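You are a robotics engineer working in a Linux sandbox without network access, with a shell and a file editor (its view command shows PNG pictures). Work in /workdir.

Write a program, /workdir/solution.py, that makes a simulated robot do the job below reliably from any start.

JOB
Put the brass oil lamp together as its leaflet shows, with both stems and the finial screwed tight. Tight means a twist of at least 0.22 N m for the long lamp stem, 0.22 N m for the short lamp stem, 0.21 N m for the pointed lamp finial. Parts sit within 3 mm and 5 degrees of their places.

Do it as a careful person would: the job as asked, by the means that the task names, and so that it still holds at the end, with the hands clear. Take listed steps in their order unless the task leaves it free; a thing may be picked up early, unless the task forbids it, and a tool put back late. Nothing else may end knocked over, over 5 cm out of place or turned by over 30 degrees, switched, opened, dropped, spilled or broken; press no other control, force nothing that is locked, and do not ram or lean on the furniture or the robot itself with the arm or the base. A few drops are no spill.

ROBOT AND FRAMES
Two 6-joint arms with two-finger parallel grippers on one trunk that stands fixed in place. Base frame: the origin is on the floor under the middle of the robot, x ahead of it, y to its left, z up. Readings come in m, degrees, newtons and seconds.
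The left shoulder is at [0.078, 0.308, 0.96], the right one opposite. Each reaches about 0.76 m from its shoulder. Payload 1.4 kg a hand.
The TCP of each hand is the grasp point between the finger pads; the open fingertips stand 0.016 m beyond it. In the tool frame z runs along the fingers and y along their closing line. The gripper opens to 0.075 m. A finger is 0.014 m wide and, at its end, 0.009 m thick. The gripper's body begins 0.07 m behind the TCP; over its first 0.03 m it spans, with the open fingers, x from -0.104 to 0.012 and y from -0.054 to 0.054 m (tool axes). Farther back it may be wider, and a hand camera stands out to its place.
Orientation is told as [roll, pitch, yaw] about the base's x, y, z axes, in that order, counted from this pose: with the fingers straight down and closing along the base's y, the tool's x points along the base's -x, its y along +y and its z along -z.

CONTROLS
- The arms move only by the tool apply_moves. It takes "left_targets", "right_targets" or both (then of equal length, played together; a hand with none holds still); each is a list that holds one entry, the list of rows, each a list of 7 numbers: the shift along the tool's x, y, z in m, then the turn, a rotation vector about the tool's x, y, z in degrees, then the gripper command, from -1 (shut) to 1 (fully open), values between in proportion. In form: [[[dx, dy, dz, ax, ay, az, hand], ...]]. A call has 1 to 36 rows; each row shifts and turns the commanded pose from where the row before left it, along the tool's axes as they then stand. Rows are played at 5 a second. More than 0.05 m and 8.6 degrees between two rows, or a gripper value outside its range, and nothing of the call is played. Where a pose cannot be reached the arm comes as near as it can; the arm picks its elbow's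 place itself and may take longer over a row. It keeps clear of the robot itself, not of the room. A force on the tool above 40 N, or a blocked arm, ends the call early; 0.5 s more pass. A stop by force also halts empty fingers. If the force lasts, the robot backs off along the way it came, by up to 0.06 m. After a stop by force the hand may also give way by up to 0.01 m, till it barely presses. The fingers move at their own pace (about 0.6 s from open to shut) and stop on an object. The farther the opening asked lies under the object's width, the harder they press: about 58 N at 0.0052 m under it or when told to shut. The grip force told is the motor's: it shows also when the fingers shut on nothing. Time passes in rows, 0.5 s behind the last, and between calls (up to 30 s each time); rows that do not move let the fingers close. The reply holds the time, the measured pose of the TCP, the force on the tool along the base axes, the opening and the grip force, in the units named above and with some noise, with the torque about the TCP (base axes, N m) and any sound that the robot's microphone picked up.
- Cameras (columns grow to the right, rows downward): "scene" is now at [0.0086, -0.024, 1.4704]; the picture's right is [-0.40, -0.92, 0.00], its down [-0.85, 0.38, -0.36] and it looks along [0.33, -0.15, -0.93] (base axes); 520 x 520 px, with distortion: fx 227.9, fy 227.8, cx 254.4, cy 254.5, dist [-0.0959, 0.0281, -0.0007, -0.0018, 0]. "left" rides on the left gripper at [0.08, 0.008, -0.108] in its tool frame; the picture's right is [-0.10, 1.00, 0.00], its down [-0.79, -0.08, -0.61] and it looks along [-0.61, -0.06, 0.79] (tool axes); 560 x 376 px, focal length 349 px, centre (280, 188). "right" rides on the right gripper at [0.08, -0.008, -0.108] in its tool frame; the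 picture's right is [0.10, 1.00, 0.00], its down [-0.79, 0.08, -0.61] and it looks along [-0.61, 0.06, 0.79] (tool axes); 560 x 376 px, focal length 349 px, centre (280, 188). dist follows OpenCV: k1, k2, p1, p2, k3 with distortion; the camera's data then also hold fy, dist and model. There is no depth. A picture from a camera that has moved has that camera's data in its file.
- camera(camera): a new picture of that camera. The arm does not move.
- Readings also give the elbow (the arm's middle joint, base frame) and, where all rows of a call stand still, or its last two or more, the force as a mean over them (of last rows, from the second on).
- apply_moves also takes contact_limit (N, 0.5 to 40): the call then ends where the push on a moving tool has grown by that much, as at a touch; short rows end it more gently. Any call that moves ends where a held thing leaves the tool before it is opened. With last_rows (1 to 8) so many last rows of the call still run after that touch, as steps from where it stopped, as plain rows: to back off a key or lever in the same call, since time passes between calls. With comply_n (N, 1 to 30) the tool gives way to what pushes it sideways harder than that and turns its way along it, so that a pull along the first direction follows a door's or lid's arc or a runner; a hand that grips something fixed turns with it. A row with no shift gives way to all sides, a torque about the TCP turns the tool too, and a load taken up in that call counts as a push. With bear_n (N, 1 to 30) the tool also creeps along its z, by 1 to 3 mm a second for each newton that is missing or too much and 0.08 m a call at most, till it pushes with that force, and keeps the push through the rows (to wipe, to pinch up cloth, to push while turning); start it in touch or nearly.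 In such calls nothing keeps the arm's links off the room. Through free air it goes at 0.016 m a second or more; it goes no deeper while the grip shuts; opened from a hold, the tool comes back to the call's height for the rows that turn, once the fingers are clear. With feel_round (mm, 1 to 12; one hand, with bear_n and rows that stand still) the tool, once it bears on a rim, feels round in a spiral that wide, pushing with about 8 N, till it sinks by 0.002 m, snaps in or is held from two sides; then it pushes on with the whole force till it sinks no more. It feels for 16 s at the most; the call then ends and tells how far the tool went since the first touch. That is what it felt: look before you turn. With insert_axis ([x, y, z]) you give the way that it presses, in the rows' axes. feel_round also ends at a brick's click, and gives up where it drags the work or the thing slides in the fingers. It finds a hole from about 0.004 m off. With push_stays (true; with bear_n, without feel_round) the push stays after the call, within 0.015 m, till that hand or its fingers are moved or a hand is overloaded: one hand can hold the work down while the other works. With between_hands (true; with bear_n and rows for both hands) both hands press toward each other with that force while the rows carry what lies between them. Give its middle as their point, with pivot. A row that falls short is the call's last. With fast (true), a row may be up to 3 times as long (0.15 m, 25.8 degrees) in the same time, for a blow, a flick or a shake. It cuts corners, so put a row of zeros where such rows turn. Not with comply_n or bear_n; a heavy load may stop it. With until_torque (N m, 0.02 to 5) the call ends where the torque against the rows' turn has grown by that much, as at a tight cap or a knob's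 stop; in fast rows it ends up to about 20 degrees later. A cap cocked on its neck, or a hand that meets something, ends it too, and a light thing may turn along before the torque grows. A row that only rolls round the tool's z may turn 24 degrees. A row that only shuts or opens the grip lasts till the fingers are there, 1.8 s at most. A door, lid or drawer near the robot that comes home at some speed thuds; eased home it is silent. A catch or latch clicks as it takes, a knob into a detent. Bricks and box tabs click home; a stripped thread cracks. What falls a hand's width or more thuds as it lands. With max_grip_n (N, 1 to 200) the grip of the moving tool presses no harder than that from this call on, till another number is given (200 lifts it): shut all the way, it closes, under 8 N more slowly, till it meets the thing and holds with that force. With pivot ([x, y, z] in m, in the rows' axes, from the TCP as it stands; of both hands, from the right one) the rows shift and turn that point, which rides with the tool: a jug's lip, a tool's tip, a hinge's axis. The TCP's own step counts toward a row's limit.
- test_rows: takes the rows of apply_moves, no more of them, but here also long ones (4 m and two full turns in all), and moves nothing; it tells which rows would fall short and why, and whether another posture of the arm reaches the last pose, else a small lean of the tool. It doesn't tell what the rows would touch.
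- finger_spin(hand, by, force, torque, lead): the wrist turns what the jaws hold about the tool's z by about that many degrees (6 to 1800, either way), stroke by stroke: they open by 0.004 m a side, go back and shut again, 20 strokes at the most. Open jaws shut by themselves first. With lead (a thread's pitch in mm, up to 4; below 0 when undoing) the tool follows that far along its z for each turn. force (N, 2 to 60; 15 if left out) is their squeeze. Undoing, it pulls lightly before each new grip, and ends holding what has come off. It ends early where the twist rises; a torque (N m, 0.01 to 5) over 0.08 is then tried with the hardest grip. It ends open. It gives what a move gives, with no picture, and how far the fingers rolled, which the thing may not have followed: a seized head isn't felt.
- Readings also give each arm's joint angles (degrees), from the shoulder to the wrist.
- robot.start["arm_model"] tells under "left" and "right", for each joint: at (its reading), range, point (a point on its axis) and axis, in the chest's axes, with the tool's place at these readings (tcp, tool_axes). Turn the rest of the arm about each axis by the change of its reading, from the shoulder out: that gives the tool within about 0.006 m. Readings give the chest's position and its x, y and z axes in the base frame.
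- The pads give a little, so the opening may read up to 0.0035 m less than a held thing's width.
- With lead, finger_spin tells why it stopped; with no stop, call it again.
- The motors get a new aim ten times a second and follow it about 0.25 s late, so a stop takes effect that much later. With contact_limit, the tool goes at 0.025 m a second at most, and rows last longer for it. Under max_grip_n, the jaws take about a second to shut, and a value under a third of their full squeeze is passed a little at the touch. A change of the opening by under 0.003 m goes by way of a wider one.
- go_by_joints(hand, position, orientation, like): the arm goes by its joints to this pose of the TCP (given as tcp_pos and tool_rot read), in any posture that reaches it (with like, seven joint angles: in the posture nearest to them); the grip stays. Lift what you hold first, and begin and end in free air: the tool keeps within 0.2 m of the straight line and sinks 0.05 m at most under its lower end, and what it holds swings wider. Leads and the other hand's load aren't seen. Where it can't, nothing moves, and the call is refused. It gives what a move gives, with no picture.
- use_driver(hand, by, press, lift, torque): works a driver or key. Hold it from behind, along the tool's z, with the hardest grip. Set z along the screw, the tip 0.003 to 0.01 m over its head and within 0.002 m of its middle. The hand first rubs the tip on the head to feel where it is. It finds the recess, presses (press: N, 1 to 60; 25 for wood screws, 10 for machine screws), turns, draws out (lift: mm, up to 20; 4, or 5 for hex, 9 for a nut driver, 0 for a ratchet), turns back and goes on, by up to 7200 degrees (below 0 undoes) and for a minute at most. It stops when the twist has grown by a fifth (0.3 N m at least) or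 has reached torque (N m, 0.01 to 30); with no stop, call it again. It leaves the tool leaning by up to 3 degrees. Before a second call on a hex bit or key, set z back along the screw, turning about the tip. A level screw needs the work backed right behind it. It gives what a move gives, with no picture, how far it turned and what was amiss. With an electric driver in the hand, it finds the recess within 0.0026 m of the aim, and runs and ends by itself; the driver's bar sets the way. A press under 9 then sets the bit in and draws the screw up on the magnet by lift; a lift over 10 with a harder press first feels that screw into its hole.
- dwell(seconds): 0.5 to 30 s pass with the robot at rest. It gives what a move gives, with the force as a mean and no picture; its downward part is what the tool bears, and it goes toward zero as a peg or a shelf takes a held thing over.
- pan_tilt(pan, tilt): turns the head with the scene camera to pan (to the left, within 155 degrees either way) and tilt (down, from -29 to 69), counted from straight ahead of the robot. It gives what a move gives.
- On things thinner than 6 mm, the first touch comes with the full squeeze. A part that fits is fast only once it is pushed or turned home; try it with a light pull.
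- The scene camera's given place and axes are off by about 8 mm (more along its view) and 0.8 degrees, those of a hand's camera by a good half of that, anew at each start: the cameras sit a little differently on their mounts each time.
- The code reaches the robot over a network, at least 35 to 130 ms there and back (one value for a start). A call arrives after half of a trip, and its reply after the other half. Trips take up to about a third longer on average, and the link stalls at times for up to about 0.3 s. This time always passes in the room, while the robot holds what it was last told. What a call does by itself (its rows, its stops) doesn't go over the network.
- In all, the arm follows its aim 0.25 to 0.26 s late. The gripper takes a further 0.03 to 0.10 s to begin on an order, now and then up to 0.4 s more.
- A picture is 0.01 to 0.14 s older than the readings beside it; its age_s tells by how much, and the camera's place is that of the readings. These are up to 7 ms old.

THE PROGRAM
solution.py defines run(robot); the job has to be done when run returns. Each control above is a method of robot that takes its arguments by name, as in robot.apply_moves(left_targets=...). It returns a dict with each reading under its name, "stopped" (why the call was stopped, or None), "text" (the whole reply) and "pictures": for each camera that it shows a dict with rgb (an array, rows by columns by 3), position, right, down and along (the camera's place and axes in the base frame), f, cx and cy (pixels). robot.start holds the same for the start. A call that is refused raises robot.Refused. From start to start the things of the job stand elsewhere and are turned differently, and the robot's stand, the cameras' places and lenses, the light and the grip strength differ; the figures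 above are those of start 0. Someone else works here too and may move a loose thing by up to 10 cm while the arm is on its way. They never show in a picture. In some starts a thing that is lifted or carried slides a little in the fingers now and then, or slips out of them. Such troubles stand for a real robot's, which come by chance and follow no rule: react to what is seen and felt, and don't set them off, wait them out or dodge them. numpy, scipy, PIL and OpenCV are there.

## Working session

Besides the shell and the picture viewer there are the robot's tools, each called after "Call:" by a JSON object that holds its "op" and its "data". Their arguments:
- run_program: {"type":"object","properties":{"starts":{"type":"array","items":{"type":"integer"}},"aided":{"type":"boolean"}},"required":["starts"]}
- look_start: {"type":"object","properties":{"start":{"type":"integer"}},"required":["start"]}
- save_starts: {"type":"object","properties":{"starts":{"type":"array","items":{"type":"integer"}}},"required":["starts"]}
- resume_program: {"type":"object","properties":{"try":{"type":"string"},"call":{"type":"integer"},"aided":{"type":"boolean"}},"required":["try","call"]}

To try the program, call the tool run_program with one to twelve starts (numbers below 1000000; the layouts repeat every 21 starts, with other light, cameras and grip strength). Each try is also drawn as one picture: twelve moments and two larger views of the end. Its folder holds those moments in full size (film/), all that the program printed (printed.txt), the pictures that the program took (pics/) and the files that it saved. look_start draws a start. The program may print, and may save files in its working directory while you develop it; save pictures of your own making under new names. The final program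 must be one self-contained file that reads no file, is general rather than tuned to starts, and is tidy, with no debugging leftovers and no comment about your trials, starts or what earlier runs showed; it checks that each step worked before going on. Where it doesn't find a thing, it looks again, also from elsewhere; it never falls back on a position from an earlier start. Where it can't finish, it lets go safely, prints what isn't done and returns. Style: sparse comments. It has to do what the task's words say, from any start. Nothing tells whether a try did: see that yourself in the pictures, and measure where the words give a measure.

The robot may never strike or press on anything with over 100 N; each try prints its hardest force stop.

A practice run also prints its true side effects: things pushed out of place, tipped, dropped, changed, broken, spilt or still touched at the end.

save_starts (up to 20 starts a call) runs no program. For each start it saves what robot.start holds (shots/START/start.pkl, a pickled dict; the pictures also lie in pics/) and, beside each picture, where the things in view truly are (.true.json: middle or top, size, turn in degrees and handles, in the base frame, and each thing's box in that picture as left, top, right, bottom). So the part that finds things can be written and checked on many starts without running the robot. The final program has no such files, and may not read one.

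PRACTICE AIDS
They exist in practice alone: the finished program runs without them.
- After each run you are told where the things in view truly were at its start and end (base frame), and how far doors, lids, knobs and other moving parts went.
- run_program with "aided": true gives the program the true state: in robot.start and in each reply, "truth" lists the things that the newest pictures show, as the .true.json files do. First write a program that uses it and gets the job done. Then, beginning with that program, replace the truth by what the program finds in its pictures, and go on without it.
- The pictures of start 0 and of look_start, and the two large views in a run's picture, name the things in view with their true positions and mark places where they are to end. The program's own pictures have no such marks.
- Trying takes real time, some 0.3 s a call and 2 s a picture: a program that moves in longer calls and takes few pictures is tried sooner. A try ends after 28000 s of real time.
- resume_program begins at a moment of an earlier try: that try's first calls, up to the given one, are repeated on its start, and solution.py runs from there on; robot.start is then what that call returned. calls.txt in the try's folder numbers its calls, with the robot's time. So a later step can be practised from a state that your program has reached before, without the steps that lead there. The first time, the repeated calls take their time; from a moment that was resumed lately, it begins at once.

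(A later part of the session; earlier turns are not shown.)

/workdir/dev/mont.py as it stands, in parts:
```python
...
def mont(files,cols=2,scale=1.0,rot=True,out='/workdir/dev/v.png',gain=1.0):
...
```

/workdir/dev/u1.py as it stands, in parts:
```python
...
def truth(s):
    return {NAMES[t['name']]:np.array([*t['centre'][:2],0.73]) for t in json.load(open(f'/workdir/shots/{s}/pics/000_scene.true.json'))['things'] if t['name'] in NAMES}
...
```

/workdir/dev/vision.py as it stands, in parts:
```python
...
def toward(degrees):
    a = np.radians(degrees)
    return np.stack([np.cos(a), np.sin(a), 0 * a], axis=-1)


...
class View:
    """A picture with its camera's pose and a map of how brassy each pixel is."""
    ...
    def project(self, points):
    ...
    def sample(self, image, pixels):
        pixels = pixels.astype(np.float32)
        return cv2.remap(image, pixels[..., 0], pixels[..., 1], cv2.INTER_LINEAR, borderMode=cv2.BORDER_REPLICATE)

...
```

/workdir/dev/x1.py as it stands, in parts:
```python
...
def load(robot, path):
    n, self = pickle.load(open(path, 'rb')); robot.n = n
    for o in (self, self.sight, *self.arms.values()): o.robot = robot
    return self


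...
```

```bash
cd /workdir/dev; cat finder.py
```

```text
from track import *


class Sight:
    """Finds the parts in pictures and keeps the estimate in line with what the cameras show."""

    def __init__(self, robot, estimate, arms):
        self.robot, self.estimate, self.arms = robot, estimate, arms
        self.parts = [Part(estimate, shape) for shape in LEAFLET_ORDER]
        self.head = Frame(estimate)
        self.head.attach(None, np.zeros(3), np.eye(3), [0.006, 0.006, 0.01], 0.8)
        self.top = Frame(estimate)
        self.on_table = None

    @property
    def table(self):
        return self.top.origin[2] + self.estimate.x[self.top.slot[2]]

    def take(self, name):
        picture = self.robot.camera(camera=name)['pictures'][name]
        return self.prepare(View(picture), name)

    def prepare(self, view, name):
        """Puts the view at its estimated pose and marks what the arms hide."""
        if name in self.arms:
            self.arms[name].note_view(view)
            view.camera = self.arms[name].camera
        else:
            self.head.origin, self.head.axes = view.eye, view.R
            view.camera = self.head
        view.eye, view.R, _ = view.camera.state()
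        for arm in self.arms.values():
            if arm.name == name:
                for finger in arm.fingers():
                    px = view.project(np.vstack([finger, 2 * finger[5] - finger[4], 1.5 * finger[0] - finger[1] / 2]))
                    cv2.fillPoly(view.hidden, [np.round(px).astype(np.int32)], 1)
                p, R = arm.pose()
                cv2.fillPoly(view.hidden, [np.round(view.project(p + RAIL @ R.T)).astype(np.int32)], 2)
                view.hidden[:] = cv2.dilate(view.hidden, np.ones((7, 7), np.uint8))
        for arm in self.arms.values():
            if arm.name != name:
                centres, radii = arm.balls(arm.joints, arm.opening)
                depths = (centres - view.eye) @ view.R[:, 2]
                for px, radius, depth in zip(view.project(centres), radii, depths):
                    if depth > 0.05 and view.inside(px, -200):
                        cv2.circle(view.hidden, (int(px[0]), int(px[1])), int(view.f * (radius + 0.006) / depth), 2, -1)
        return view

    def outlines(self, view, parts):
        """For each part in view: its outline's pixels and normals, and how they move with the estimate."""
        view.eye, view.R, moves = view.camera.state()
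        arm = view.camera.parent
        if arm:
            p, R = arm.pose()
            view.jaws = p, R[:, 1], arm.opening / 2
        states = {part: part.state() for part in parts}
        bodies = {part: Body(part.shape, p, R[:, 2]) for part, (p, R, _) in states.items()}
        cover = view.mask(bodies.values())
        found = {}
        for part in parts:
            pts, px, normals = view.outline(bodies[part], cover)
            if len(pts) >= 6:
                found[part] = px, normals, view.slopes(pts, px, normals) @ (states[part][2] - moves)
        return found

    def spread(self, J):
        return np.sqrt(np.max(np.sum((J @ self.estimate.P) * J, axis=1)))

    def fit(self, view, parts):
        """Fits the estimate to the parts' edges; returns each part's share of fitting edge, and the information."""
        estimate = self.estimate
        prior, info = estimate.x.copy(), np.linalg.inv(estimate.P)
        found = self.outlines(view, parts)
        if not found:
            return {}, info
        spread = {part: self.spread(J) for part, (_, _, J) in found.items()}
        if min(spread.values()) > 6:
            px, normals, J = (np.vstack(column) for column in zip(*found.values()))
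            shift = view.best_shift(px, normals, min(3 * np.median(list(spread.values())), 75))
            estimate.step(prior, info, J, -normals @ shift, np.full(len(J), 2 / len(J)), 100)
            found = self.outlines(view, parts)
        if max(spread.values()) > 2.5 and found:
            rows = []
            for part, (px, normals, J) in found.items():
                reach = np.clip(3 * spread.get(part, 0), 2, 18 if min(spread.values()) > 6 else 40)
                rows.append((J, -normals @ view.best_shift(px, normals, reach), np.full(len(J), min(0.05, 2 / len(J)))))
            estimate.step(prior, info, *(np.concatenate(column) for column in zip(*rows)), 3)
        support, H = {}, info
        for reach in (8, 6, 4, 3, 2.5) if max(spread.values()) > 2.5 else (5, 3, 2.5):
            rows, support = [], {}
            for part, (px, normals, J) in self.outlines(view, parts).items():
                offset, ok = view.edges(px, normals, reach)
                weight = min(1, 30 / len(px)) * (4.5 / reach) ** 2
                rows.append((J[ok], -offset[ok], np.full(ok.sum(), weight)))
                support[part] = np.mean(ok * np.exp(-(offset / 1.4) ** 2)), len(px)
            if rows:
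                H = estimate.step(prior, info, *(np.concatenate(column) for column in zip(*rows)), reach / 4)
        return support, H

    def match(self, view):
        """Updates the estimate from a view; returns the parts that are seen in their places, and those that are not."""
        estimate = self.estimate
        prior, parts, missed = estimate.x.copy(), [part for part in self.parts if part.known], []
        while True:
            support, H = self.fit(view, parts)
            view.support = support
            bad = [part for part, (share, n) in support.items() if share < 0.4]
            if not bad:
                break
            worst = min(bad, key=lambda part: support[part][0])
            if support[worst][1] >= 16:
                missed.append(worst)
            parts.remove(worst)
            estimate.x = prior.copy()
        P = np.linalg.inv(H)
        estimate.P = (P + P.T) / 2
        view.eye, view.R, _ = view.camera.state()
        return [part for part, (share, n) in support.items() if n >= 16], missed

    def fit_fingers(self, view):
        """Finds how a hand's camera sits on its mount, from the outline of the open fingers."""
        estimate, arm = self.estimate, view.camera.parent
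        pts, normals = [], []
        for side, finger in zip((1, -1), arm.fingers()):
            px = view.project(finger)
            for k, n in enumerate((24, 16, 2, 6, 24)):
                pts += list(finger[k] + (np.arange(n)[:, None] + 1) / (n + 1) * (finger[k + 1] - finger[k]))
                normals += [side * unit(px[k + 1] - px[k])[::-1] * [1, -1]] * n
        pts, normals = np.array(pts), np.array(normals)
        prior, info, slot = estimate.x.copy(), np.linalg.inv(estimate.P), view.camera.slot
        grid = np.stack(np.meshgrid(*[np.arange(-n, n + 1, n / 10) / 1000 for n in (16, 16, 20)]), -1).reshape(-1, 3)
        px = view.project((pts - (grid @ view.R.T)[:, None]).reshape(-1, 3)).reshape(len(grid), -1, 2)
        light = cv2.GaussianBlur(view.tone.sum(axis=2), (0, 0), 2)
        contrast = view.sample(light, px + 2 * normals) - view.sample(light, px - 2 * normals)
        estimate.x[slot[:3]] += grid[np.clip(contrast, -2, 2).sum(axis=1).argmax()]
        for reach in (8, 6, 4, 3, 2, 2):
            view.eye, view.R, moves = view.camera.state()
            px = view.project(pts)
            offset, ok = view.edges(px, normals, reach, dark=True)
            J = view.slopes(pts, px, normals) @ (arm.state()[2] - moves)
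            H = estimate.step(prior, info, J[ok], -offset[ok], np.full(ok.sum(), 1.6 / reach ** 2), reach / 4)
        view.share = np.mean(ok & (np.abs(offset) < 1))
        if view.share < 0.55:
            estimate.x = prior
            return False
        estimate.P = np.linalg.inv(H)
        return True

    def stand(self, part, body, shift):
        """Takes a part to rest on the table."""
        upright = body.axis[2] > 0.999
        part.put(self.top, body.base, body.axis, [shift, shift, 1e-4] if upright else shift, 0.03 if upright else 12)

    def group(self, part, body):
        """The body together with all that is mounted on it."""
        riders = [other for other in self.parts if other.parent is part and other.known]
        return [body] + [Body(other.shape, body.at(other.origin[2]), body.axis) for other in riders]

    def lay(self, view, evidence, part, axis, box):
        """The place on the table within a box of the picture where a part explains the most brass, and how much."""
        shape = part.shape
        rise = -np.min(shape.rh[:, 1] * axis[2] - shape.rh[:, 0] * np.hypot(*axis[:2])) + shape.middle * axis[2]
        centre, reach = box[:2] + box[2:] / 2, box[2:] // 2 + 3
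        if view.rays(centre)[0, 2] > -0.05:
            return 0, None
        for _ in range(3):
            middle = view.on_level(centre, self.table + rise)[0]
            mask = view.mask(self.group(part, Body(shape, middle - shape.middle * axis, axis)))
            x, y, w, h = cv2.boundingRect(mask)
            if not w:
                return 0, None
            padded = cv2.copyMakeBorder(evidence, *[int(reach[1])] * 2, *[int(reach[0])] * 2, cv2.BORDER_CONSTANT)
            template = mask[y:y + h, x:x + w].astype(np.float32)
            gains = cv2.matchTemplate(padded[y:y + h + 2 * reach[1], x:x + w + 2 * reach[0]], template, cv2.TM_CCORR)
            _, gain, _, spot = cv2.minMaxLoc(gains)
            centre, reach = centre + spot - reach, np.array([3, 3])
        middle = view.on_level(centre, self.table + rise)[0]
        if gain < 0.3 * template.sum() or np.hypot(*middle[:2]) > 1.0:
            return 0, None
        return gain, Body(shape, middle - shape.middle * axis, axis)

    def candidates(self, view, parts, fallen):
        """Ways to explain brass that no known part explains, the best first."""
        cover = view.mask([part.body() for part in self.parts if part.known and self.root(part).known])
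        evidence = (2 * view.brass - 1) * (cv2.dilate(cover, np.ones((3, 3), np.uint8)) + view.hidden == 0)
        solid = cv2.morphologyEx((evidence > 0).astype(np.uint8), cv2.MORPH_OPEN, np.ones((3, 3), np.uint8))
        _, _, boxes, centres = cv2.connectedComponentsWithStats(solid)
        found = []
        for box, spot in zip(boxes[1:], view.on_level(centres, self.table + 0.02)[1:]):
            area = box[4] * (np.linalg.norm(spot - view.eye) / view.f) ** 2
            if np.hypot(*spot[:2]) > 1.1 or (self.on_table and self.on_table(spot) < -0.1):
                continue
            for part in parts:
                if area > 0.25 * part.shape.radius ** 2 + 1e-4:
                    for axis in part.shape.rests if fallen else [UP]:
                        gain, body = self.lay(view, evidence, part, axis, box[:4])
                        if body and (not self.on_table or self.on_table(body.at(part.shape.middle)) > -0.012):
                            found.append((gain * (1 if axis[2] == 1 else 0.9), part, body))
        return sorted(found, key=lambda item: -item[0])

    @staticmethod
    def root(part):
        return part.parent if isinstance(part.parent, Part) else part

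    def search(self, view, fallen=False):
        """Looks in a view for the parts whose places are not known."""
        for _ in self.parts:
            lost = [part for part in self.parts if not part.known]
            found = self.candidates(view, lost, fallen) if lost else []
            if not found:
                break
            self.stand(found[0][1], found[0][2], 0.008)

    def first_sight(self, view):
        """Finds the table's height and extent and the parts on it, in a view from the head."""
        foot, dish = self.parts[:2]
        tries = []
        for height in np.arange(0.6, 0.91, 0.025):
            self.top.attach(None, height * UP, np.eye(3), [1e-5, 1e-5, 0.03], 0.001)
            foot.known = dish.known = False
            total = []
            for part in (dish, foot):
                for gain, _, body in self.candidates(view, [part], False)[:1]:
                    self.stand(part, body, 0.01)
                    total.append((gain, body.base))
            if len(total) == 2:
                tries.append((total[0][0] + total[1][0], height, total[0][1], total[1][1]))
        foot.known = dish.known = False
        if not tries:
            return False
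        _, height, a, b = max(tries, key=lambda item: item[0])
        self.top.attach(None, height * UP, np.eye(3), [1e-5, 1e-5, 0.03], 0.001)
        prior, fits = self.estimate.x.copy(), []
        for spots in ((a, b), (b, a)):
            for part, spot in zip((foot, dish), spots):
                self.stand(part, Body(part.shape, spot), 0.03)
            fits.append((sum(share for share, _ in self.fit(view, [foot, dish])[0].values()), spots))
            self.estimate.x = prior.copy()
        self.fits = [f[0] for f in fits], height
        for part, spot in zip((foot, dish), max(fits, key=lambda item: item[0])[1]):
            self.stand(part, Body(part.shape, spot), 0.03)
        if len(self.match(view)[0]) < 2:
            foot.known = dish.known = False
            return False
        self.map_table(view)
        self.search(view)
        return True

    def map_table(self, view):
        """Maps the free table top by the colour round the parts, and what stands at its far side."""
        ground = Plan.points(self.table)
        px = view.project(ground.reshape(-1, 3)).reshape(*ground.shape[:2], 2)
        colour = np.log(view.sample(cv2.GaussianBlur(view.rgb, (0, 0), 1.2), px) + 4)
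        colour = np.dstack([colour[..., 1] - colour[..., 0], colour[..., 1] - colour[..., 2], colour.mean(axis=2)])
        gap = np.min([part.body().gap(ground) for part in self.parts if part.known], axis=0)
        off = colour - np.median(colour[(gap > 0.02) & (gap < 0.04)], axis=0)
        bare = (np.abs(off[..., 0] - 0.03) < 0.09) & (np.abs(off[..., 1]) < 0.16) & (np.abs(off[..., 2]) < 0.55)
        bare &= view.inside(px, 2) & (ground[..., 0] > 0.15)
        top = cv2.morphologyEx((bare | (view.sample(view.brass, px) > 0.5)).astype(np.uint8), cv2.MORPH_CLOSE,
                               np.ones((5, 5), np.uint8))
        top = cv2.morphologyEx(top, cv2.MORPH_OPEN, np.ones((7, 7), np.uint8))
        labels = cv2.connectedComponents(top)[1]
        top = labels == np.bincount(labels[(gap < 0.03) & (top > 0)]).argmax()
        hull = cv2.convexHull(cv2.findNonZero(cv2.morphologyEx((top & bare).astype(np.uint8), cv2.MORPH_OPEN,
                                                               np.ones((3, 3), np.uint8))))
        hull = cv2.fillConvexPoly(np.zeros(top.shape, np.uint8), hull, 1) > 0
        top &= hull
        sector = np.round(heading(np.moveaxis(ground, -1, 0)) / 1.5).astype(int) + 120
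        distance = np.hypot(ground[..., 0], ground[..., 1])
        seen, whole = (ndimage.maximum(distance * area, sector, np.arange(241)) for area in (top, hull))
        notch = ndimage.binary_dilation(whole - seen > 0.03, iterations=2) & (whole > 0)
        self.on_table = Plan(top)
        self.in_room = Plan(~(notch[sector] & (distance > seen[sector])))


class Plan:
    """An area seen from above; called with points, it tells how far inside they lie."""

    CELL, CORNER, SIZE = 0.005, np.array([-0.3, -1.0]), np.array([290, 400])

    def __init__(self, area):
        self.depth = (ndimage.distance_transform_edt(area) - ndimage.distance_transform_edt(~area)) * self.CELL

    @classmethod
    def points(cls, z):
        xy = np.moveaxis(np.indices(cls.SIZE), 0, -1) * cls.CELL + cls.CORNER
        return np.dstack([xy, np.full(cls.SIZE, z)])

    def __call__(self, points):
        cell = np.clip(np.round((points[..., :2] - self.CORNER) / self.CELL).astype(int), 0, self.SIZE - 1)
        return self.depth[cell[..., 0], cell[..., 1]]
```

```bash
cd /workdir/dev; cat hands.py devlog.py x1.py m0.py; cat b.sh build.py
```

```text
from finder import *


class Trouble(Exception):
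    pass


class Arm(Limb):
    """Moves one arm through true poses."""

    def __init__(self, robot, name, estimate):
        super().__init__(robot.start, name, estimate)
        self.robot, self.aim, self.grip = robot, self.joints, 1.0
        self.lead = np.zeros(6)
        self.held, self.calibrated = None, False

    def drive(self, path, grips=None, **options):
        """Plays a row for each set of joint readings; returns why it was stopped, if it was."""
        path = np.array(path) + self.lead
        grips = np.broadcast_to(self.grip if grips is None else grips, len(path))
        corners = np.vstack([self.aim, path])
        p, R = self.chain.forward(corners)[:2]
        back = np.swapaxes(R[:-1], 1, 2)
        rows = np.c_[np.einsum('nij,nj->ni', back, np.diff(p, axis=0)), np.degrees(rotvec(back @ R[1:])), grips]
        for k in range(0, len(rows), 36):
            self.reply = self.robot.apply_moves(**{self.name + '_targets': [rows[k:k + 36].tolist()]}, **options)
            self.note(self.reply)
            self.aim, self.grip = path[k:k + 36][-1], grips[k:k + 36][-1]
            if self.reply['stopped']:
                s = np.linspace(k, min(k + 36, len(rows)), 1000)
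                fine = np.column_stack([np.interp(s, np.arange(len(corners)), column) for column in corners.T])
                at, axes = self.chain.forward(fine)[:2]
                here, there = self.chain.forward(self.joints)[:2]
                best = (np.linalg.norm(at - here, axis=1) + 0.1 * np.linalg.norm(axes - there, axis=(1, 2))).argmin()
                self.aim, self.grip = fine[best], grips[min(int(s[best]), len(rows) - 1)]
                return self.reply['stopped']
        return None

    def spaced(self, corners, step=0.03, turn_step=7.0):
        """Joint readings along straight stretches between corners, eased at both ends."""
        corners = np.array(corners)
        s = np.linspace(0, len(corners) - 1, 20 * len(corners))
        fine = np.column_stack([np.interp(s, np.arange(len(corners)), column) for column in corners.T])
        p, R = self.chain.forward(fine)[:2]
        cost = np.maximum.reduce([np.linalg.norm(np.diff(p, axis=0), axis=1) / step,
                                  np.degrees(np.linalg.norm(rotvec(R[1:] @ np.swapaxes(R[:-1], 1, 2)), axis=1))
                                  / turn_step, np.degrees(np.abs(np.diff(fine, axis=0)).max(axis=1)) / (1.5 * turn_step)])
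        done = np.r_[0, np.cumsum(cost + 1e-9)]
        n = int(done[-1]) + 2
        pace = np.cumsum(np.minimum(1, 0.4 * np.minimum(np.arange(n + 1) + 1, n + 1 - np.arange(n + 1))))
        return np.column_stack([np.interp(pace * done[-1] / pace[-1], done, column) for column in fine.T])

    def line(self, p, R, step=0.015, **options):
        """Goes straight from the aimed pose to another."""
        return self.drive(self.solve(*between(self.aimed(), (p, R), step, 5))[0], **options)

    def aimed(self):
        return self.truly(self.aim - self.lead)[:2]

    def settle(self, p, R, within=0.0007):
        """Corrects for the arm's lag until the tool stands at a pose."""
        goal = self.solve(p, R)[0]
        for _ in range(3):
            at, axes = self.pose()
            if np.linalg.norm(at - p) < within and np.degrees(np.linalg.norm(rotvec(axes @ R.T))) < 0.5:
                return
            self.lead = np.clip(self.aim - self.joints, -0.04, 0.04)
            self.drive(self.spaced([self.aim - self.lead, goal], 0.012, 4))

    def jaws(self, opening, force=200):
        """Opens to a width in m, or shuts on whatever is there with a force."""
        grip = np.clip(2 * opening / FULL_OPENING - 1, -1, 1)
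        self.drive([self.aim - self.lead] * 2, grip, max_grip_n=force)


class Room:
    """Knows what the arms must keep clear of, and finds ways round it."""

    TRUNK_FRONT = 0.125

    def __init__(self, sight):
        self.sight, self.random = sight, np.random.default_rng(1)

    def gaps(self, arm, joints, opening, target=None, load=True):
        """The least distance between the arm with its load and anything else, for each set of joint readings."""
        centres, radii = arm.balls(joints, opening)
        fingers = np.arange(len(radii)) < 2 * len(FINGER_BALLS)
        trunk = np.maximum(centres[..., 0] - self.TRUNK_FRONT, np.abs(centres[..., 1]) - 0.36)
        trunk = np.maximum(trunk, centres[..., 2] - 0.98)
        trunk[..., -4:] = 1
        gap = np.minimum(centres[..., 2] - self.sight.table, trunk) - radii
        bodies = {part: part.body() for part in self.sight.parts if part.known and part is not arm.held}
        for part, body in bodies.items():
            gap = np.minimum(gap, body.gap(centres) - radii + (part is target) * fingers)
        gap = gap.min(axis=-1)
        if arm.held and load:
            p, R = arm.pose()
            skin = (arm.held.body().skin() - p) @ R
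            p, R = arm.truly(joints)[:2]
            skin = p[..., None, :] + skin @ np.swapaxes(R, -1, -2)
            gap = np.minimum(gap, skin[..., 2].min(axis=-1) - self.sight.table)
            for body in bodies.values():
                gap = np.minimum(gap, body.gap(skin).min(axis=-1) - 0.002)
        return gap

    def route(self, arm, goal, margin):
        """Corners of a free way from the arm's readings to the goal."""
        start, opening = arm.joints, arm.opening
        ends = self.gaps(arm, np.array([start, goal]), opening)
        here, there = (arm.truly(joints)[0] for joints in (start, goal))

        def free(a, b):
            path = np.vstack([a, arm.spaced([a, b], 0.012, 5)])
            p = arm.chain.forward(path)[0]
            need = np.minimum(margin, np.minimum(ends[0] + 0.3 * np.linalg.norm(p - here, axis=1),
                                                 ends[1] + 0.3 * np.linalg.norm(p - there, axis=1)) - 0.006)
            return (self.gaps(arm, path, opening) > need).all()

        def length(a, b):
            return np.linalg.norm((a - b) * [1, 1, 1, 0.5, 0.5, 0.3], axis=-1)

        if free(start, goal):
            return [start, goal]
        n = 500
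        blend = np.clip(self.random.uniform(-0.4, 1.4, (n, 1)), 0, 1)
        p, R = arm.truly(start + blend * (goal - start))[:2]
        p = p + (self.random.normal(0, 1, (n, 3)) + 1.2 * UP) * self.random.uniform(0.02, 0.12, (n, 1))
        vias, slack = arm.solve(p, R)
        vias = vias[slack > 2]
        vias = vias[self.gaps(arm, vias, opening) > margin]
        vias = vias[np.argsort(length(start, vias) + length(vias, goal))][:120]
        first, last = [], []
        for via in vias:
            reached, leads_on = free(start, via), free(via, goal)
            if reached and leads_on:
                return [start, via, goal]
            first += [via] * reached.item()
            last += [via] * leads_on.item()
        pairs = sorted(((a, b) for a in first for b in last),
                       key=lambda pair: length(start, pair[0]) + length(*pair) + length(pair[1], goal))
        for a, b in pairs[:300]:
            if free(a, b):
                return [start, a, b, goal]
        raise Trouble('no free way for the arm')

    def go(self, arm, p, R):
        goal, slack = arm.solve(p, R)
        if slack < 0:
            raise Trouble('a pose is out of reach')
        corners = self.route(arm, goal, 0.025 if arm.calibrated else 0.05)
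        arm.lead = np.clip(arm.aim - arm.joints, -0.04, 0.04) * 0
        corners[0] = arm.aim
        return arm.drive(arm.spaced(corners))
import pickle, os, time, traceback
np.set_printoptions(precision=1, suppress=True, linewidth=200)
TRUE = {'lamp foot':0,'round drip dish':1,'long lamp stem':2,'ribbed lamp bead':3,'short lamp stem':4,'spouted oil dish':5,'pointed lamp finial':6}
LOGF = open('log.txt', 'w')
def say(*a):
    print(*a, file=LOGF, flush=True)
class Recorder:
    def __init__(self, robot):
        self.r, self.start, self.Refused, self.n, self.truth, self.last = robot, robot.start, robot.Refused, 0, {}, robot.start
        self.calls = []
    def __getattr__(self, k):
        f = getattr(self.r, k)
        def call(**kw):
            r = f(**kw); self.n += 1; self.last = r
            for t in r.get('truth') or []:
                if t['name'] in TRUE: self.truth[TRUE[t['name']]] = t
            self.calls.append((k, kw, {a: b for a, b in r.items() if a not in ('pictures', 'truth')}))
            if r.get('stopped'): say('  [%d] %s stopped: %s' % (self.n, k, r['stopped']))
            return r
        return call
def draw(S, v, name):
    im = np.clip(v.rgb[:, :, ::-1] * 1.4, 0, 255).astype(np.uint8).copy()
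    for part, (px, n, J) in S.outlines(v, [p for p in S.parts if p.known]).items():
        off, ok = v.edges(px, n, 3)
        for p, o, k in zip(px, off, ok):
            cv2.circle(im, (int(round(p[0])), int(round(p[1]))), 0, (0, 255, 0) if k and abs(o) < 0.8 else ((255, 255, 0) if k else (0, 0, 255)), -1)
    cv2.imwrite(name + '.png', im)
class Job:
    def __init__(self, robot):
        self.robot = robot
        self.estimate = Estimate()
        self.arms = {name: Arm(robot, name, self.estimate) for name in ('left', 'right')}
        self.sight = Sight(robot, self.estimate, self.arms)
        self.room = Room(self.sight)
        self.parts = self.sight.parts

    def look(self, name):
        v = self.sight.take(name); e0, R0 = v.eye, v.R
        seen, missed = self.sight.match(v)
        say('[%d] look' % self.robot.n, name, (v.eye - e0) * 1000, np.degrees(rotvec(v.R @ R0.T)), {p.shape.name[:4]: (round(float(a), 2), n) for p, (a, n) in v.support.items()}, [p.shape.name for p in missed])
        draw(self.sight, v, 'd%03d' % self.robot.n)
        return seen, missed

    def park(self, arm):
        side = np.sign(arm.chain.base[1])
        self.room.go(arm, np.array([0.2, 0.5 * side, 0.98]), attitude(50 * side, 10))

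    def survey(self, arm):
        rng = np.random.default_rng(0); spots = np.array([p.body().base for p in self.parts])
        done = []
        for k in range(8):
            n = 400
            c = spots[rng.integers(7, size=n)] * 0.6 + 0.4 * spots.mean(0)
            out = np.degrees(np.arctan2(*(c - arm.chain.base)[:, 1::-1].T))
            R = attitude(out + rng.uniform(-55, 55, n), rng.uniform(0, 45, n), rng.uniform(-20, 20, n))
            p = c - R @ [-0.61, 0, 0.79] * rng.uniform(0.08, 0.22, (n, 1)) + R @ [-0.79, 0, -0.61] * 0.05
            j, slack = arm.solve(p, R)
            ok = (slack > 6) & (self.room.gaps(arm, j, 0.075) > (0.06 if k < 2 else 0.04)) & ((p + R @ arm.mount[0])[:, 0] > 0.18)
            d = np.min([np.linalg.norm((j - q) * [2, 1, 1, 1, 1, 1], axis=1) for q in done], axis=0) if done else -np.abs(j[:, 4]) - np.linalg.norm(c - spots.mean(0), axis=1) * 10
            b = np.argmax(np.where(ok, d, -99)); done.append(j[b])
            self.room.go(arm, p[b], R[b]); self.look(arm.name)
        arm.calibrated = True

    def state(self, tag, arm):
        r = arm.reading; p, R = arm.pose(); a, A = arm.aimed()
        say('[%d] %s t=%.1f' % (self.robot.n, tag, arm.reply['time_s']), 'tcp', p * 1000, 'aim-', (a - p) * 1000, np.degrees(rotvec(A @ R.T)), 'F', r['force'], 'M', r['moment'].tolist(), 'op %.1f' % (arm.opening * 1000), 'g', r['grasp_force'])

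    def tell(self, *ks):
        for k in ks:
            b = self.parts[k].body(); t = self.robot.truth.get(k, {})
            say('     ', b.shape.name, 'est', b.base * 1000, 'tilt', np.degrees(b.axis[:2]), 'true', {a: c for a, c in t.items() if a not in ('name', 'box')})

    def pick(self, arm, part, leans):
        b = part.body(); out = heading(b.base - arm.chain.base)
        yaw, lean = (a.ravel() for a in np.meshgrid(out + np.arange(-70, 71, 10), leans))
        R = attitude(yaw, lean); p = b.at(b.shape.grip) - 0.003 * toward(yaw)
        opening = min(0.075, b.shape.width + 0.022)
        res = [arm.solve(p + d, R) for d in (0, -0.05 * R[..., 2], 0.03 * UP)]
        slack = np.min([s for j, s in res], axis=0); gap = np.min([self.room.gaps(arm, j, opening, part) for j, s in res], axis=0)
        k = np.argmax(np.minimum(slack, 15) / 15 + np.minimum(gap, 0.01) * 200 - np.abs(yaw - out) / 200 - 10 * (slack < 2) - np.arange(len(yaw)) / 1000)
        say('pick', b.shape.name, 'yaw', yaw[k] - out, 'lean', lean[k], 'slack', slack[k], 'gap', gap[k])
        R, yaw = R[k], yaw[k]
        def spot(): return part.body().at(b.shape.grip) - 0.003 * toward(yaw)
        self.room.go(arm, p[k] - 0.05 * R[:, 2], R); arm.jaws(opening)
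        part.loosen([0.003, 0.003, 0]); self.look(arm.name)
        arm.line(spot(), R); self.state('at', arm); arm.settle(spot(), R); self.state('settled', arm)
        part.loosen([0.002, 0.002, 0]); self.look(arm.name); arm.settle(spot(), R)
        arm.jaws(0, 40); self.state('shut', arm)
        b = part.body(); part.put(arm, b.base, b.axis, 0.002, 2); arm.held = part
        p, R = arm.pose(); before = (b.base - p) @ R, b.axis @ R
        arm.line(p + 0.03 * UP, R); self.state('lifted', arm); self.look(arm.name)
        b = part.body(); p, R = arm.pose(); say('in hand', before[0] * 1000, np.degrees(before[1]), '->', (b.base - p) @ R * 1000, np.degrees(b.axis @ R))

    def over(self, arm, height, yaw=None):
        """Tool pose that holds the load upright on the lamp's axis with its base at this height."""
        b = arm.held.body(); p, R = arm.pose(); lamp = self.parts[0].body()
        axes = frame(b.axis, R[:, 2])
        T = frame(lamp.axis, toward(heading(lamp.base - arm.chain.base) + (yaw or 0))) @ axes.T
        return lamp.at(height) + T @ (p - b.base), T @ R

    def hover(self, arm, h, yaw=0):
        self.room.go(arm, *self.over(arm, h + 0.012, yaw))
        for k in range(2):
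            self.parts[0].loosen([0.002, 0.002, 0]); arm.held.loosen(0.001, 1)
            self.look(arm.name); arm.settle(*self.over(arm, h + (0.012 if k == 0 else 0.005), yaw)); self.state('hover', arm)
        self.look(arm.name); self.tell(0, self.parts.index(arm.held))

    def save(self, name):
        robot = self.robot; say('CHECKPOINT', name, robot.n)
        for o in (self, self.sight, *self.arms.values()): o.robot = None
        pickle.dump((robot.n, self), open(name + '.pkl', 'wb'))
        for o in (self, self.sight, *self.arms.values()): o.robot = robot


def load(robot, path):
    n, self = pickle.load(open(path, 'rb')); robot.n = n
    for o in (self, self.sight, *self.arms.values()): o.robot = robot
    return self


def run(robot):
    robot = Recorder(robot)
    import sys, types
    m = sys.modules['sol'] = types.ModuleType('sol'); m.__dict__.update(globals())
    for c in list(globals().values()):
        if isinstance(c, type) and c.__module__ == __name__: c.__module__ = 'sol'
    try: main(robot)
    except Exception: say(traceback.format_exc()); print('EXC')
    pickle.dump(robot.calls, open('calls.pkl', 'wb'))
def swing(J, arm, by, sink=0.0, step=7, **kw):
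    p, R = arm.aimed(); c = J.parts[0].body().base
    s = np.arange(1, int(abs(by) / step) + 2)[:, None]; s = s / s[-1]
    T = turn(np.radians(by) * s * UP)
    j, slack = arm.solve(c + T @ (p - c) - s * sink * UP, T @ R)
    if slack.min() < 2: say('slack', slack.min())
    return arm.drive(j, **kw)
def tr(J, *ks):
    say('       ', *[(k, J.robot.truth[k]['centre'], J.robot.truth[k]['yaw'], J.robot.truth[k]['tilt']) for k in ks], 'est', J.parts[ks[-1]].body().base * 1000)
#!/bin/bash
cd /workdir/dev; python3 build.py vision.py shapes.py motion.py track.py finder.py hands.py devlog.py "$@"; cd ..; python3 -c "import ast;ast.parse(open('solution.py').read())"
import sys,re
out=[]
for f in sys.argv[1:]:
    t=open('/workdir/dev/'+f).read()
    t=re.sub(r'^from (vision|motion|shapes|parts|hands|job|finder|track|devlog) import .*\n','',t,flags=re.M)
    out.append(t.strip('\n'))
open('/workdir/solution.py','w').write('\n\n\n'.join(out)+'\n')
```

```bash
cd /workdir/dev; cat u2.py u1.py m1.py m2.py m3.py mont.py; ls ../shots ../runs; cat ../shots/0/pics/000_scene.true.json | head -c 2500
```

```text
from u1 import *
print([(s.name,round(s.mass,2)) for s in LEAFLET_ORDER])
ims=[]
def cases():
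    for s in range(21): yield s,None
    for s in (0,3,10,20): yield s,pickle.load(open(f'../runs/006_start{s}/log.pkl','rb'))[0]['pictures']['scene']
for s,pic in cases():
    st,E,arms,S=setup(s);T=truth(s)
    if pic:
        for h in arms: arms[h].joints=arms[h].chain.inverse(np.array([0.2,0.5*(1 if h=='left' else -1),0.98]),attitude(50*(1 if h=='left' else -1),10))[0]
    t=time.time();v=S.prepare(View(pic or st['pictures']['scene']),'scene');ok=S.first_sight(v)
    if ok: S.match(v)
    print(s,ok,round(time.time()-t,1),round(S.table,3),np.round(S.fits[0],2) if hasattr(S,'fits') else '',[int(np.linalg.norm((p.body().base-T[k])[:2])*1000) if p.known else None for k,p in enumerate(S.parts)])
    if ok:
        g=Plan.points(S.table);px=v.project(g.reshape(-1,3)).reshape(290,400,2);im=np.clip(v.sample(v.rgb,px)[:,:,::-1]*1.4,0,255)
        im[np.abs(S.on_table.depth-0.005)<0.002]=(0,255,0);im[S.in_room.depth<0]+=(0,0,70)
        ims.append(np.clip(im[::-1,::-1][20:230,50:330],0,255).astype(np.uint8))
mont(ims,6,1.0,rot=False)
import pickle,json,time,sys
from finder import *
from mont import mont
np.set_printoptions(precision=2,suppress=True,linewidth=190)
NAMES={'lamp foot':0,'round drip dish':1,'long lamp stem':2,'ribbed lamp bead':3,'short lamp stem':4,'spouted oil dish':5,'pointed lamp finial':6}
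def truth(s):
    return {NAMES[t['name']]:np.array([*t['centre'][:2],0.73]) for t in json.load(open(f'/workdir/shots/{s}/pics/000_scene.true.json'))['things'] if t['name'] in NAMES}
def draw(S,v,scale=1,gain=1.4):
    im=cv2.resize(np.clip(v.rgb[:,:,::-1]*gain+(v.hidden>0)[...,None]*[25,0,0],0,255).astype(np.uint8),None,fx=scale,fy=scale,interpolation=cv2.INTER_CUBIC)
    for part,(px,n,J) in S.outlines(v,[p for p in S.parts if p.known]).items():
        off,ok=v.edges(px,n,3)
        for p,o,k in zip(px,off,ok):
            q=np.round((p+0.5)*scale-0.5).astype(int)
            cv2.circle(im,tuple(map(int,q)),int(scale>=2),(0,255,0) if k and abs(o)<0.8 else ((255,255,0) if k else (0,0,255)),-1)
    return im
def setup(s):
    st=pickle.load(open(f'/workdir/shots/{s}/start.pkl','rb'));E=Estimate();arms={h:Limb(st,h,E) for h in ('left','right')}
    return st,E,arms,Sight(None,E,arms)
if __name__=='__main__':
  for s in (0,3,10,20):
    st,E,arms,S=setup(s);T=truth(s);rng=np.random.default_rng(s)
    log=pickle.load(open(f'../runs/006_start{s}/log.pkl','rb'))
    for h in arms:
        v=S.prepare(View(st['pictures'][h]),h);ok=S.fit_fingers(v);print(s,h,ok,round(v.share,2),arms[h].mount[1]@E.x[arms[h].camera.slot[:3]]*1000)
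        arms[h].joints=arms[h].chain.inverse(np.array([0.2,0.5*(1 if h=='left' else -1),0.98]),attitude(50*(1 if h=='left' else -1),10))[0]
    park=arms['right'].joints
    for k,p in enumerate(S.parts): p.put(None,T[k]+rng.normal(0,0.004,3)*[1,1,0],UP,[0.015,0.015,1e-4],0.03)
    t=time.time();ims=[]
    for i,r in enumerate(log[:49]):
        h,pic=list(r['pictures'].items())[0]
        if i==25: arms['right'].joints=park
        v=S.prepare(View(pic),h);e0,R0=v.eye,v.R
        seen,missed=S.match(v)
        if i<5 or missed or i in(24,25,26,48): print(i,h,((v.eye-e0)*1000).round(1),np.degrees(rotvec(v.R@R0.T)),{p.shape.name[:4]:(round(float(a),2),n) for p,(a,n) in v.support.items()},[p.shape.name for p in missed])
        if missed or i<2: ims.append(draw(S,v))
    print(time.time()-t,np.array([p.body().base-T[k] for k,p in enumerate(S.parts)])[:,:2].T*1000)
    mont(ims[:9],3,1.0,out=f'v{s}.png')
def main(robot):
    J = Job(robot); S = J.sight; arm = J.arms['right']
    for h in J.arms: say(h, S.fit_fingers(S.prepare(View(robot.start['pictures'][h]), h)))
    for a in J.arms.values(): J.park(a)
    robot.camera(camera='scene')
    for k, p in enumerate(J.parts): p.put(None, np.array([*robot.truth[k]['centre'][:2], 0.73]), UP, [0.004 if k else 0.0005] * 2 + [1e-4], 0.03)
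    J.look('scene'); J.survey(arm); J.tell(*range(7))
    for p0 in ([0.42, -0.1, 0.92], [0.6, -0.2, 0.85]):
        p0 = np.array(p0); R = attitude(20, 40); J.room.go(arm, p0, R)
        def js(tag): say(tag, 't', arm.reply['time_s'], 'err', (arm.aimed()[0] - arm.pose()[0]) * 1000, 'dj', np.round(np.degrees(arm.aim - arm.joints), 2).tolist(), 'F', arm.reading['force'], arm.reading['moment'].tolist())
        js('go')
        for d in ([0, 0, 0], [0, 0, -10], [0, 0, -11], [0, 0, -12], [0, 0, -11], [0, 0, -10], [0, 0, -8], [0, 0, -6], [0, 0, 0], [0, 10, 0], [0, 9, 0], [0, 8, 0], [0, 6, 0], [10, 6, 0], [0, 6, 0]):
            arm.line(p0 + np.array(d) / 1000, R); js(d)
            if d in ([0, 0, -10], [0, 0, 0]): arm.reply = robot.dwell(seconds=2); arm.note(arm.reply); js('   dwell')
    J.pick(arm, J.parts[1], [40, 45, 35])
    J.hover(arm, 0.086); J.save('c1')
    for h in (0.082, 0.072, 0.060, 0.044):
        st = arm.line(*J.over(arm, h), 0.002, contact_limit=8); J.state('down %.0f' % (h * 1000), arm); J.look('right'); J.tell(0, 1)
        if st: break
    arm.jaws(0.05); b = J.parts[1].body(); J.parts[1].put(J.parts[0], J.parts[0].body().at(0.046), UP, [0.0005, 0.0005, 0.002], 0.5); arm.held = None
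    p, R = arm.pose(); arm.line(p - 0.05 * R[:, 2], R); J.look('right'); J.tell(0, 1)
    J.pick(arm, J.parts[2], [35, 30, 40])
    J.hover(arm, 0.086, 50); J.save('c2')
def swing(J, arm, by, sink=0.0, step=7, **kw):
    p, R = arm.aimed(); c = J.parts[0].body().base
    s = np.arange(1, int(abs(by) / step) + 2)[:, None]; s = s / s[-1]
    T = turn(np.radians(by) * s * UP)
    j, slack = arm.solve(c + T @ (p - c) - s * sink * UP, T @ R)
    if slack.min() < 2: say('slack', slack.min())
    return arm.drive(j, **kw)
def tr(J, *ks):
    say('       ', *[(k, J.robot.truth[k]['centre'], J.robot.truth[k]['yaw'], J.robot.truth[k]['tilt']) for k in ks], 'est', J.parts[ks[-1]].body().base * 1000)
def main(robot):
    J = load(robot, '/workdir/runs/009_start0/c2.pkl'); arm = J.arms['right']; part = J.parts[2]
    st = arm.line(*J.over(arm, 0.070, 50), 0.002, contact_limit=8); J.state('down', arm); J.look('right'); tr(J, 0, 2); say(arm.reply['text'][:700])
    for k in range(14):
        swing(J, arm, -100, 0.001); J.state('turned', arm)
        if 'sound' in arm.reply['text'] or 'click' in arm.reply['text']: say(arm.reply['text'][-300:])
        b = part.body(); arm.jaws(0.046); arm.held = None; part.put(None, b.base, b.axis, 0.002, 1); J.parts[0].loosen([0.001, 0.001, 0])
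        swing(J, arm, 100); J.look('right'); tr(J, 0, 2)
        b = part.body(); R = attitude(heading(b.base - arm.chain.base) + 50, 35); p = b.at(0.073) - 0.003 * unit(R[:, 2] * [1, 1, 0])
        arm.line(p, R); arm.jaws(0, 30); J.state('shut', arm); part.put(arm, b.base, b.axis, 0.002, 1); arm.held = part
    J.save('c3')

def main(robot):
    J = load(robot, '/workdir/runs/010_start0/c3.pkl'); arm = J.arms['right']; part = J.parts[2]
    arm.jaws(0, 200)
    def step(by):
        swing(J, arm, by); arm.drive([arm.aim - arm.lead] * 3); tx = arm.reply['text']; robot.camera(camera='right')
        say(by, 'yaw', round(heading(arm.pose()[1][:, 2]), 1), 'M', arm.reading['moment'].tolist(), 'g', arm.reading['grasp_force'], [(robot.truth[k]['yaw']) for k in (0, 1, 2)], tx[tx.index('head pan'):][28:200].replace('\n', '|'))
    for k in range(10): step(-3)
    for k in range(10): step(3)
    for k in range(14): step(-5)
import sys, cv2, numpy as np
def mont(files,cols=2,scale=1.0,rot=True,out='/workdir/dev/v.png',gain=1.0):
    ims=[]
    for f in files:
        im=cv2.imread(f) if isinstance(f,str) else f
        if rot and im.shape[0]!=im.shape[1]: im=cv2.rotate(im,cv2.ROTATE_180)
        im=cv2.resize(im,None,fx=scale,fy=scale,interpolation=cv2.INTER_CUBIC)
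        im=np.clip(im*gain,0,255).astype(np.uint8)
        if isinstance(f,str): cv2.putText(im,f.split('/')[-1][:-4],(3,14),0,0.5,(0,255,255),1)
        ims.append(im)
    h=max(i.shape[0] for i in ims);w=max(i.shape[1] for i in ims)
    ims=[np.pad(i,((0,h-i.shape[0]),(0,w-i.shape[1]),(0,0))) for i in ims]
    while len(ims)%cols: ims.append(np.zeros_like(ims[0]))
    cv2.imwrite(out,np.vstack([np.hstack(ims[i:i+cols]) for i in range(0,len(ims),cols)]))
if __name__=='__main__':
    mont(sys.argv[3:],int(sys.argv[1]),float(sys.argv[2]),gain=1.4)
../runs:
003_start0
004_start0
005_start0
006_start0
006_start10
006_start20
006_start3
007_start0
008_start0
009_start0
010_start0
011_start0
012_start0

../shots:
0
1
10
11
12
13
14
15
16
17
18
19
2
20
3
4
5
6
7
8
9
{"time_s": 0.0, "things": [{"name": "lamp foot", "centre": [0.428, -0.098, 0.773], "size": [0.132, 0.132, 0.086], "yaw": -47.0, "tilt": 0, "foot_top_z": [0.73, 0.816], "box": [207, 207, 244, 240]}, {"name": "round drip dish", "centre": [0.667, -0.116, 0.744], "size": [0.136, 0.136, 0.028], "yaw": -44.0, "tilt": 0, "foot_top_z": [0.73, 0.758], "box": [191, 160, 225, 188]}, {"name": "ribbed lamp bead", "centre": [0.567, 0.025, 0.745], "size": [0.05, 0.05, 0.03], "yaw": 0.0, "tilt": 0, "foot_top_z": [0.73, 0.76], "box": [174, 197, 188, 211]}, {"name": "spouted oil dish", "centre": [0.574, -0.291, 0.745], "size": [0.105, 0.101, 0.03], "yaw": -67.0, "tilt": 0, "foot_top_z": [0.73, 0.76], "box": [243, 163, 269, 185]}, {"name": "long lamp stem", "centre": [0.349, 0.032, 0.79], "size": [0.034, 0.034, 0.12], "yaw": 133.0, "tilt": 0, "foot_top_z": [0.73, 0.85], "box": [188, 240, 203, 260]}, {"name": "short lamp stem", "centre": [0.3, -0.039, 0.777], "size": [0.034, 0.034, 0.094], "yaw": -137.0, "tilt": 0, "foot_top_z": [0.73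, 0.824], "box": [216, 248, 227, 264]}, {"name": "pointed lamp finial", "centre": [0.468, -0.249, 0.762], "size": [0.032, 0.032, 0.064], "yaw": 125.0, "tilt": 0, "foot_top_z": [0.73, 0.794], "box": [254, 191, 262, 205]}, {"name": "red sweet box tuck flap", "centre": [0.271, 0.49, 0.731], "handles": [[0.285, 0.505, 0.731]], "moves": "turns", "axis": [0.71, -0.71, 0.0], "pivot": [0.25, 0.469, 0.731], "now": -0.0, "shut_open": [90.0, 0.0], "box": [52, 305, 94, 359]}, {"name": "red sweet box lid", "centre": [0.21, 0.429, 0.731], "moves": "turns", "axis": [0.71, -0.71, 0.0], "pivot": [0.169, 0.388, 0.731], "now": -0.0, "shut_open": [90.0, 0.0], "box": [63, 309, 124, 361]}, {"name": "red sweet box right lid wing", "centre": [0.285, 0.354, 0.731], "handles": [[0.31, 0.346, 0.731]], "moves": "turns", "axis": [-0.71, -0.71, 0.0], "pivot": [0.266, 0.37, 0.731], "now": 0.0, "shut_open": [90.0, 0.0], "box": [95, 297, 124, 323]}, {"name": "red sweet box back wall", "centre": [0.146, 0.365, 0.731], "moves": "turns", "axis": [0.71, -0.71, 0.0], "pivot": [0.123, 0.342, 0.731], "now": -0.0, "shut_open": [90.0, 0.0], "box": [115, 321, 137, 338]}, {"name": "red sweet box right back ear", "centre": [0.227, 0.282, 0.731], "handles": [[0.239, 0.265, 0.731]], "moves": "turns", "axis": [-0.71, -0.71, 0.0], "pivot": [0.21, 0.302, 0.731], "now": 0.0, "shut_open": [90.0, 0.0], "box": [124, 307, 149, 328]}, {"name": "red sweet box right outer wall", "centre": [0.17, 0.211, 
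```

View /workdir/start0/pics/000_scene.png

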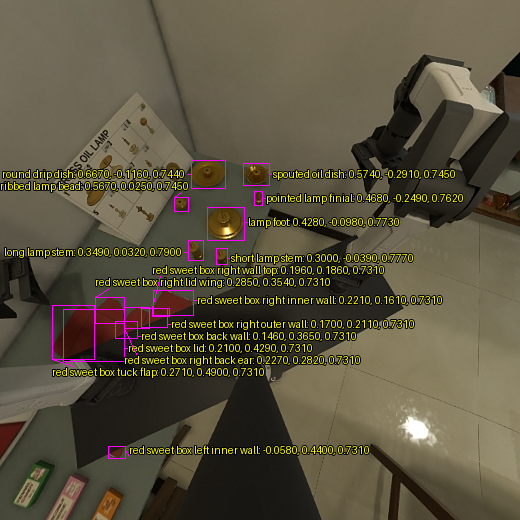

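```bash
cd /workdir/dev; cat > w1.py <<'E'
from u1 import *
ims=[]
for s in (0,4,7,11,15,18):
    st=pickle.load(open(f'/workdir/shots/{s}/start.pkl','rb'));im=st['pictures']['scene']['rgb'][70:330,40:340,::-1]
    ims.append(np.clip(im*1.3,0,255).astype(np.uint8))
mont(ims,3,2.0,rot=False)
E
python3 w1.py; python3 -c "
import json
for s in (0,1,2):
  print([ (t['name'],t['centre'],t.get('size'),t.get('yaw')) for t in json.load(open(f'/workdir/shots/{s}/pics/000_scene.true.json'))['things'] if 'red sweet' not in t['name']][7:])"
```

```text
[]
[('fennel candy box', [-0.007, 0.552, 0.739], [0.07, 0.046, 0.018], -40.0)]
[('leaflet', [0.687, 0.15, 0.863], [0.42, 0.193, 0.265], -44.0)]
```

View /workdir/dev/v.png

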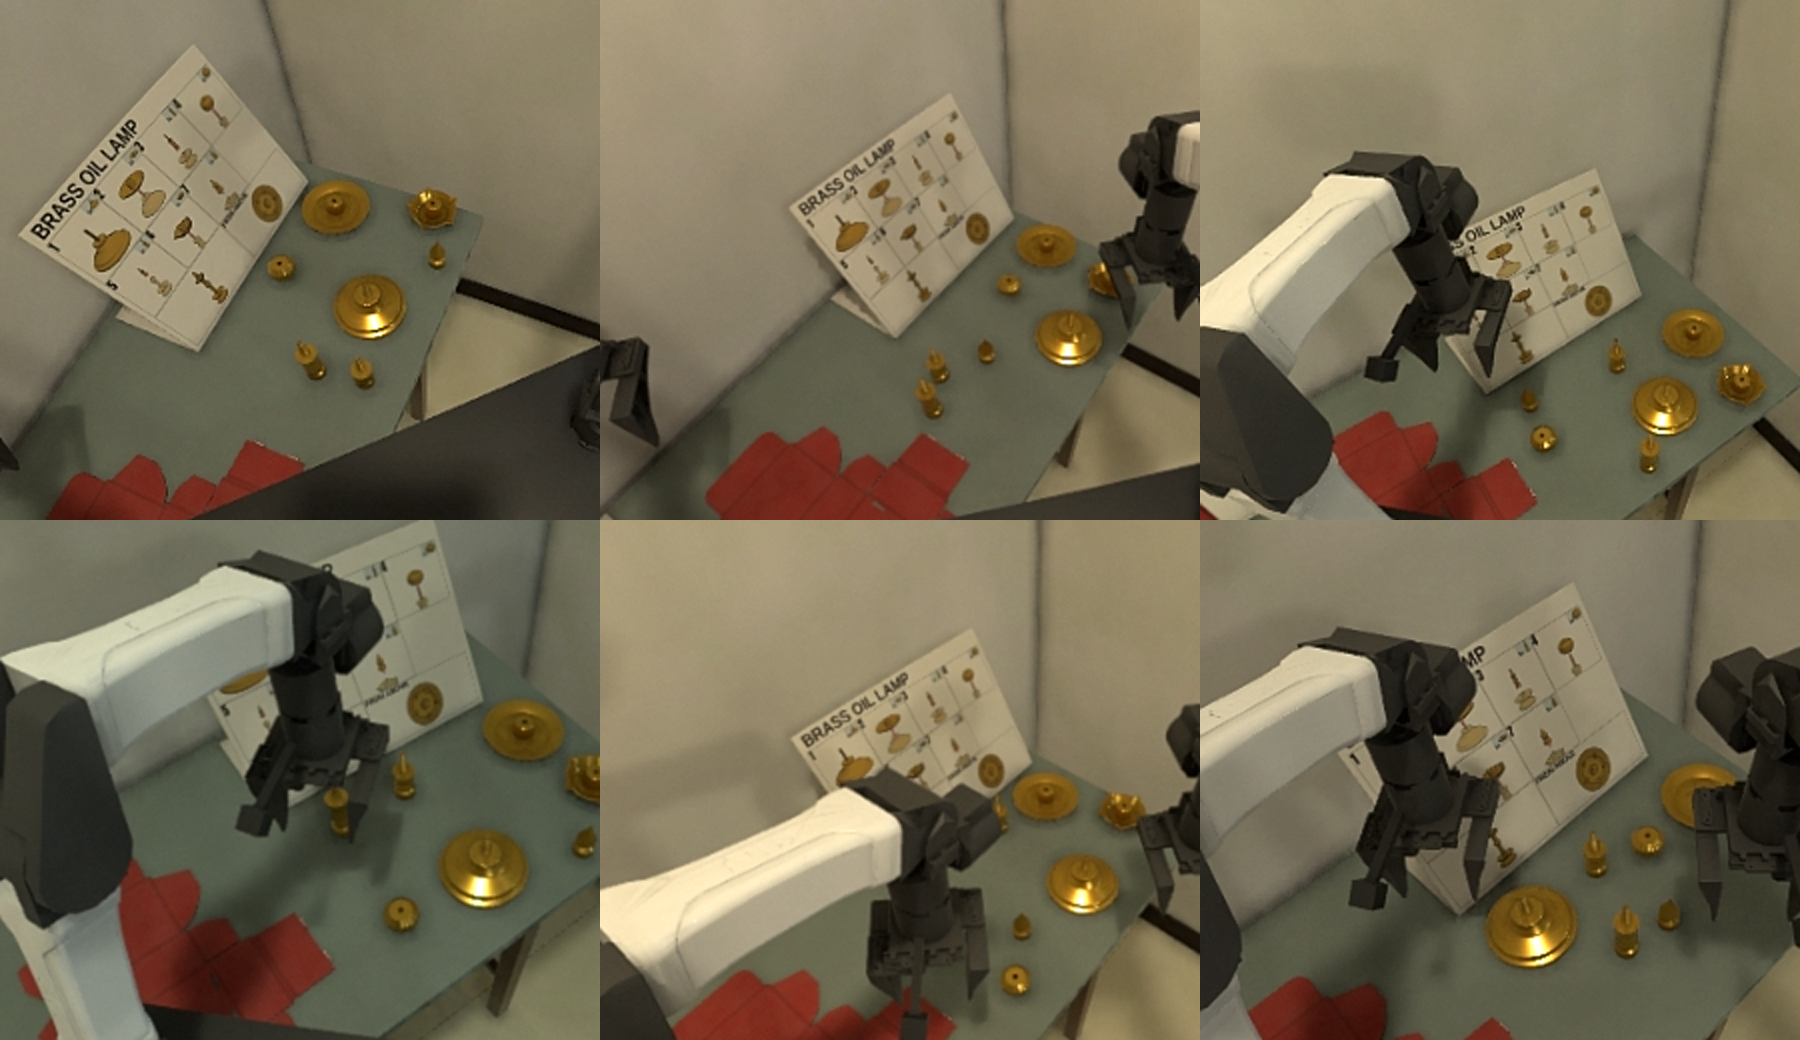

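```bash
cd /workdir/dev; cat > w1.py <<'E'
from u1 import *
ims=[]
for s in (0,2,4,7,9,11,13,15,16,17,18,20):
    st=pickle.load(open(f'/workdir/shots/{s}/start.pkl','rb'));v=View(st['pictures']['scene'])
    c=np.log(cv2.GaussianBlur(v.rgb,(0,0),1.2)+4)
    T=truth(s);ring=np.vstack([T[k]+0.09*toward(np.arange(0,360,10)) for k in (0,1) if k in T])
    ref=np.median(v.sample(c,v.project(ring)[None])[0],axis=0);c=c-ref
    im=np.dstack([128+(c[...,2]-c[...,1])*600,128+(c[...,1]-c[...,0])*900,128+c.mean(2)*100])
    ims.append(np.clip(im,0,255).astype(np.uint8)[40:360,20:400,1:2].repeat(3,2))
mont(ims,4,1.0,rot=False)
E
python3 w1.py
```

```text
(no output)
```

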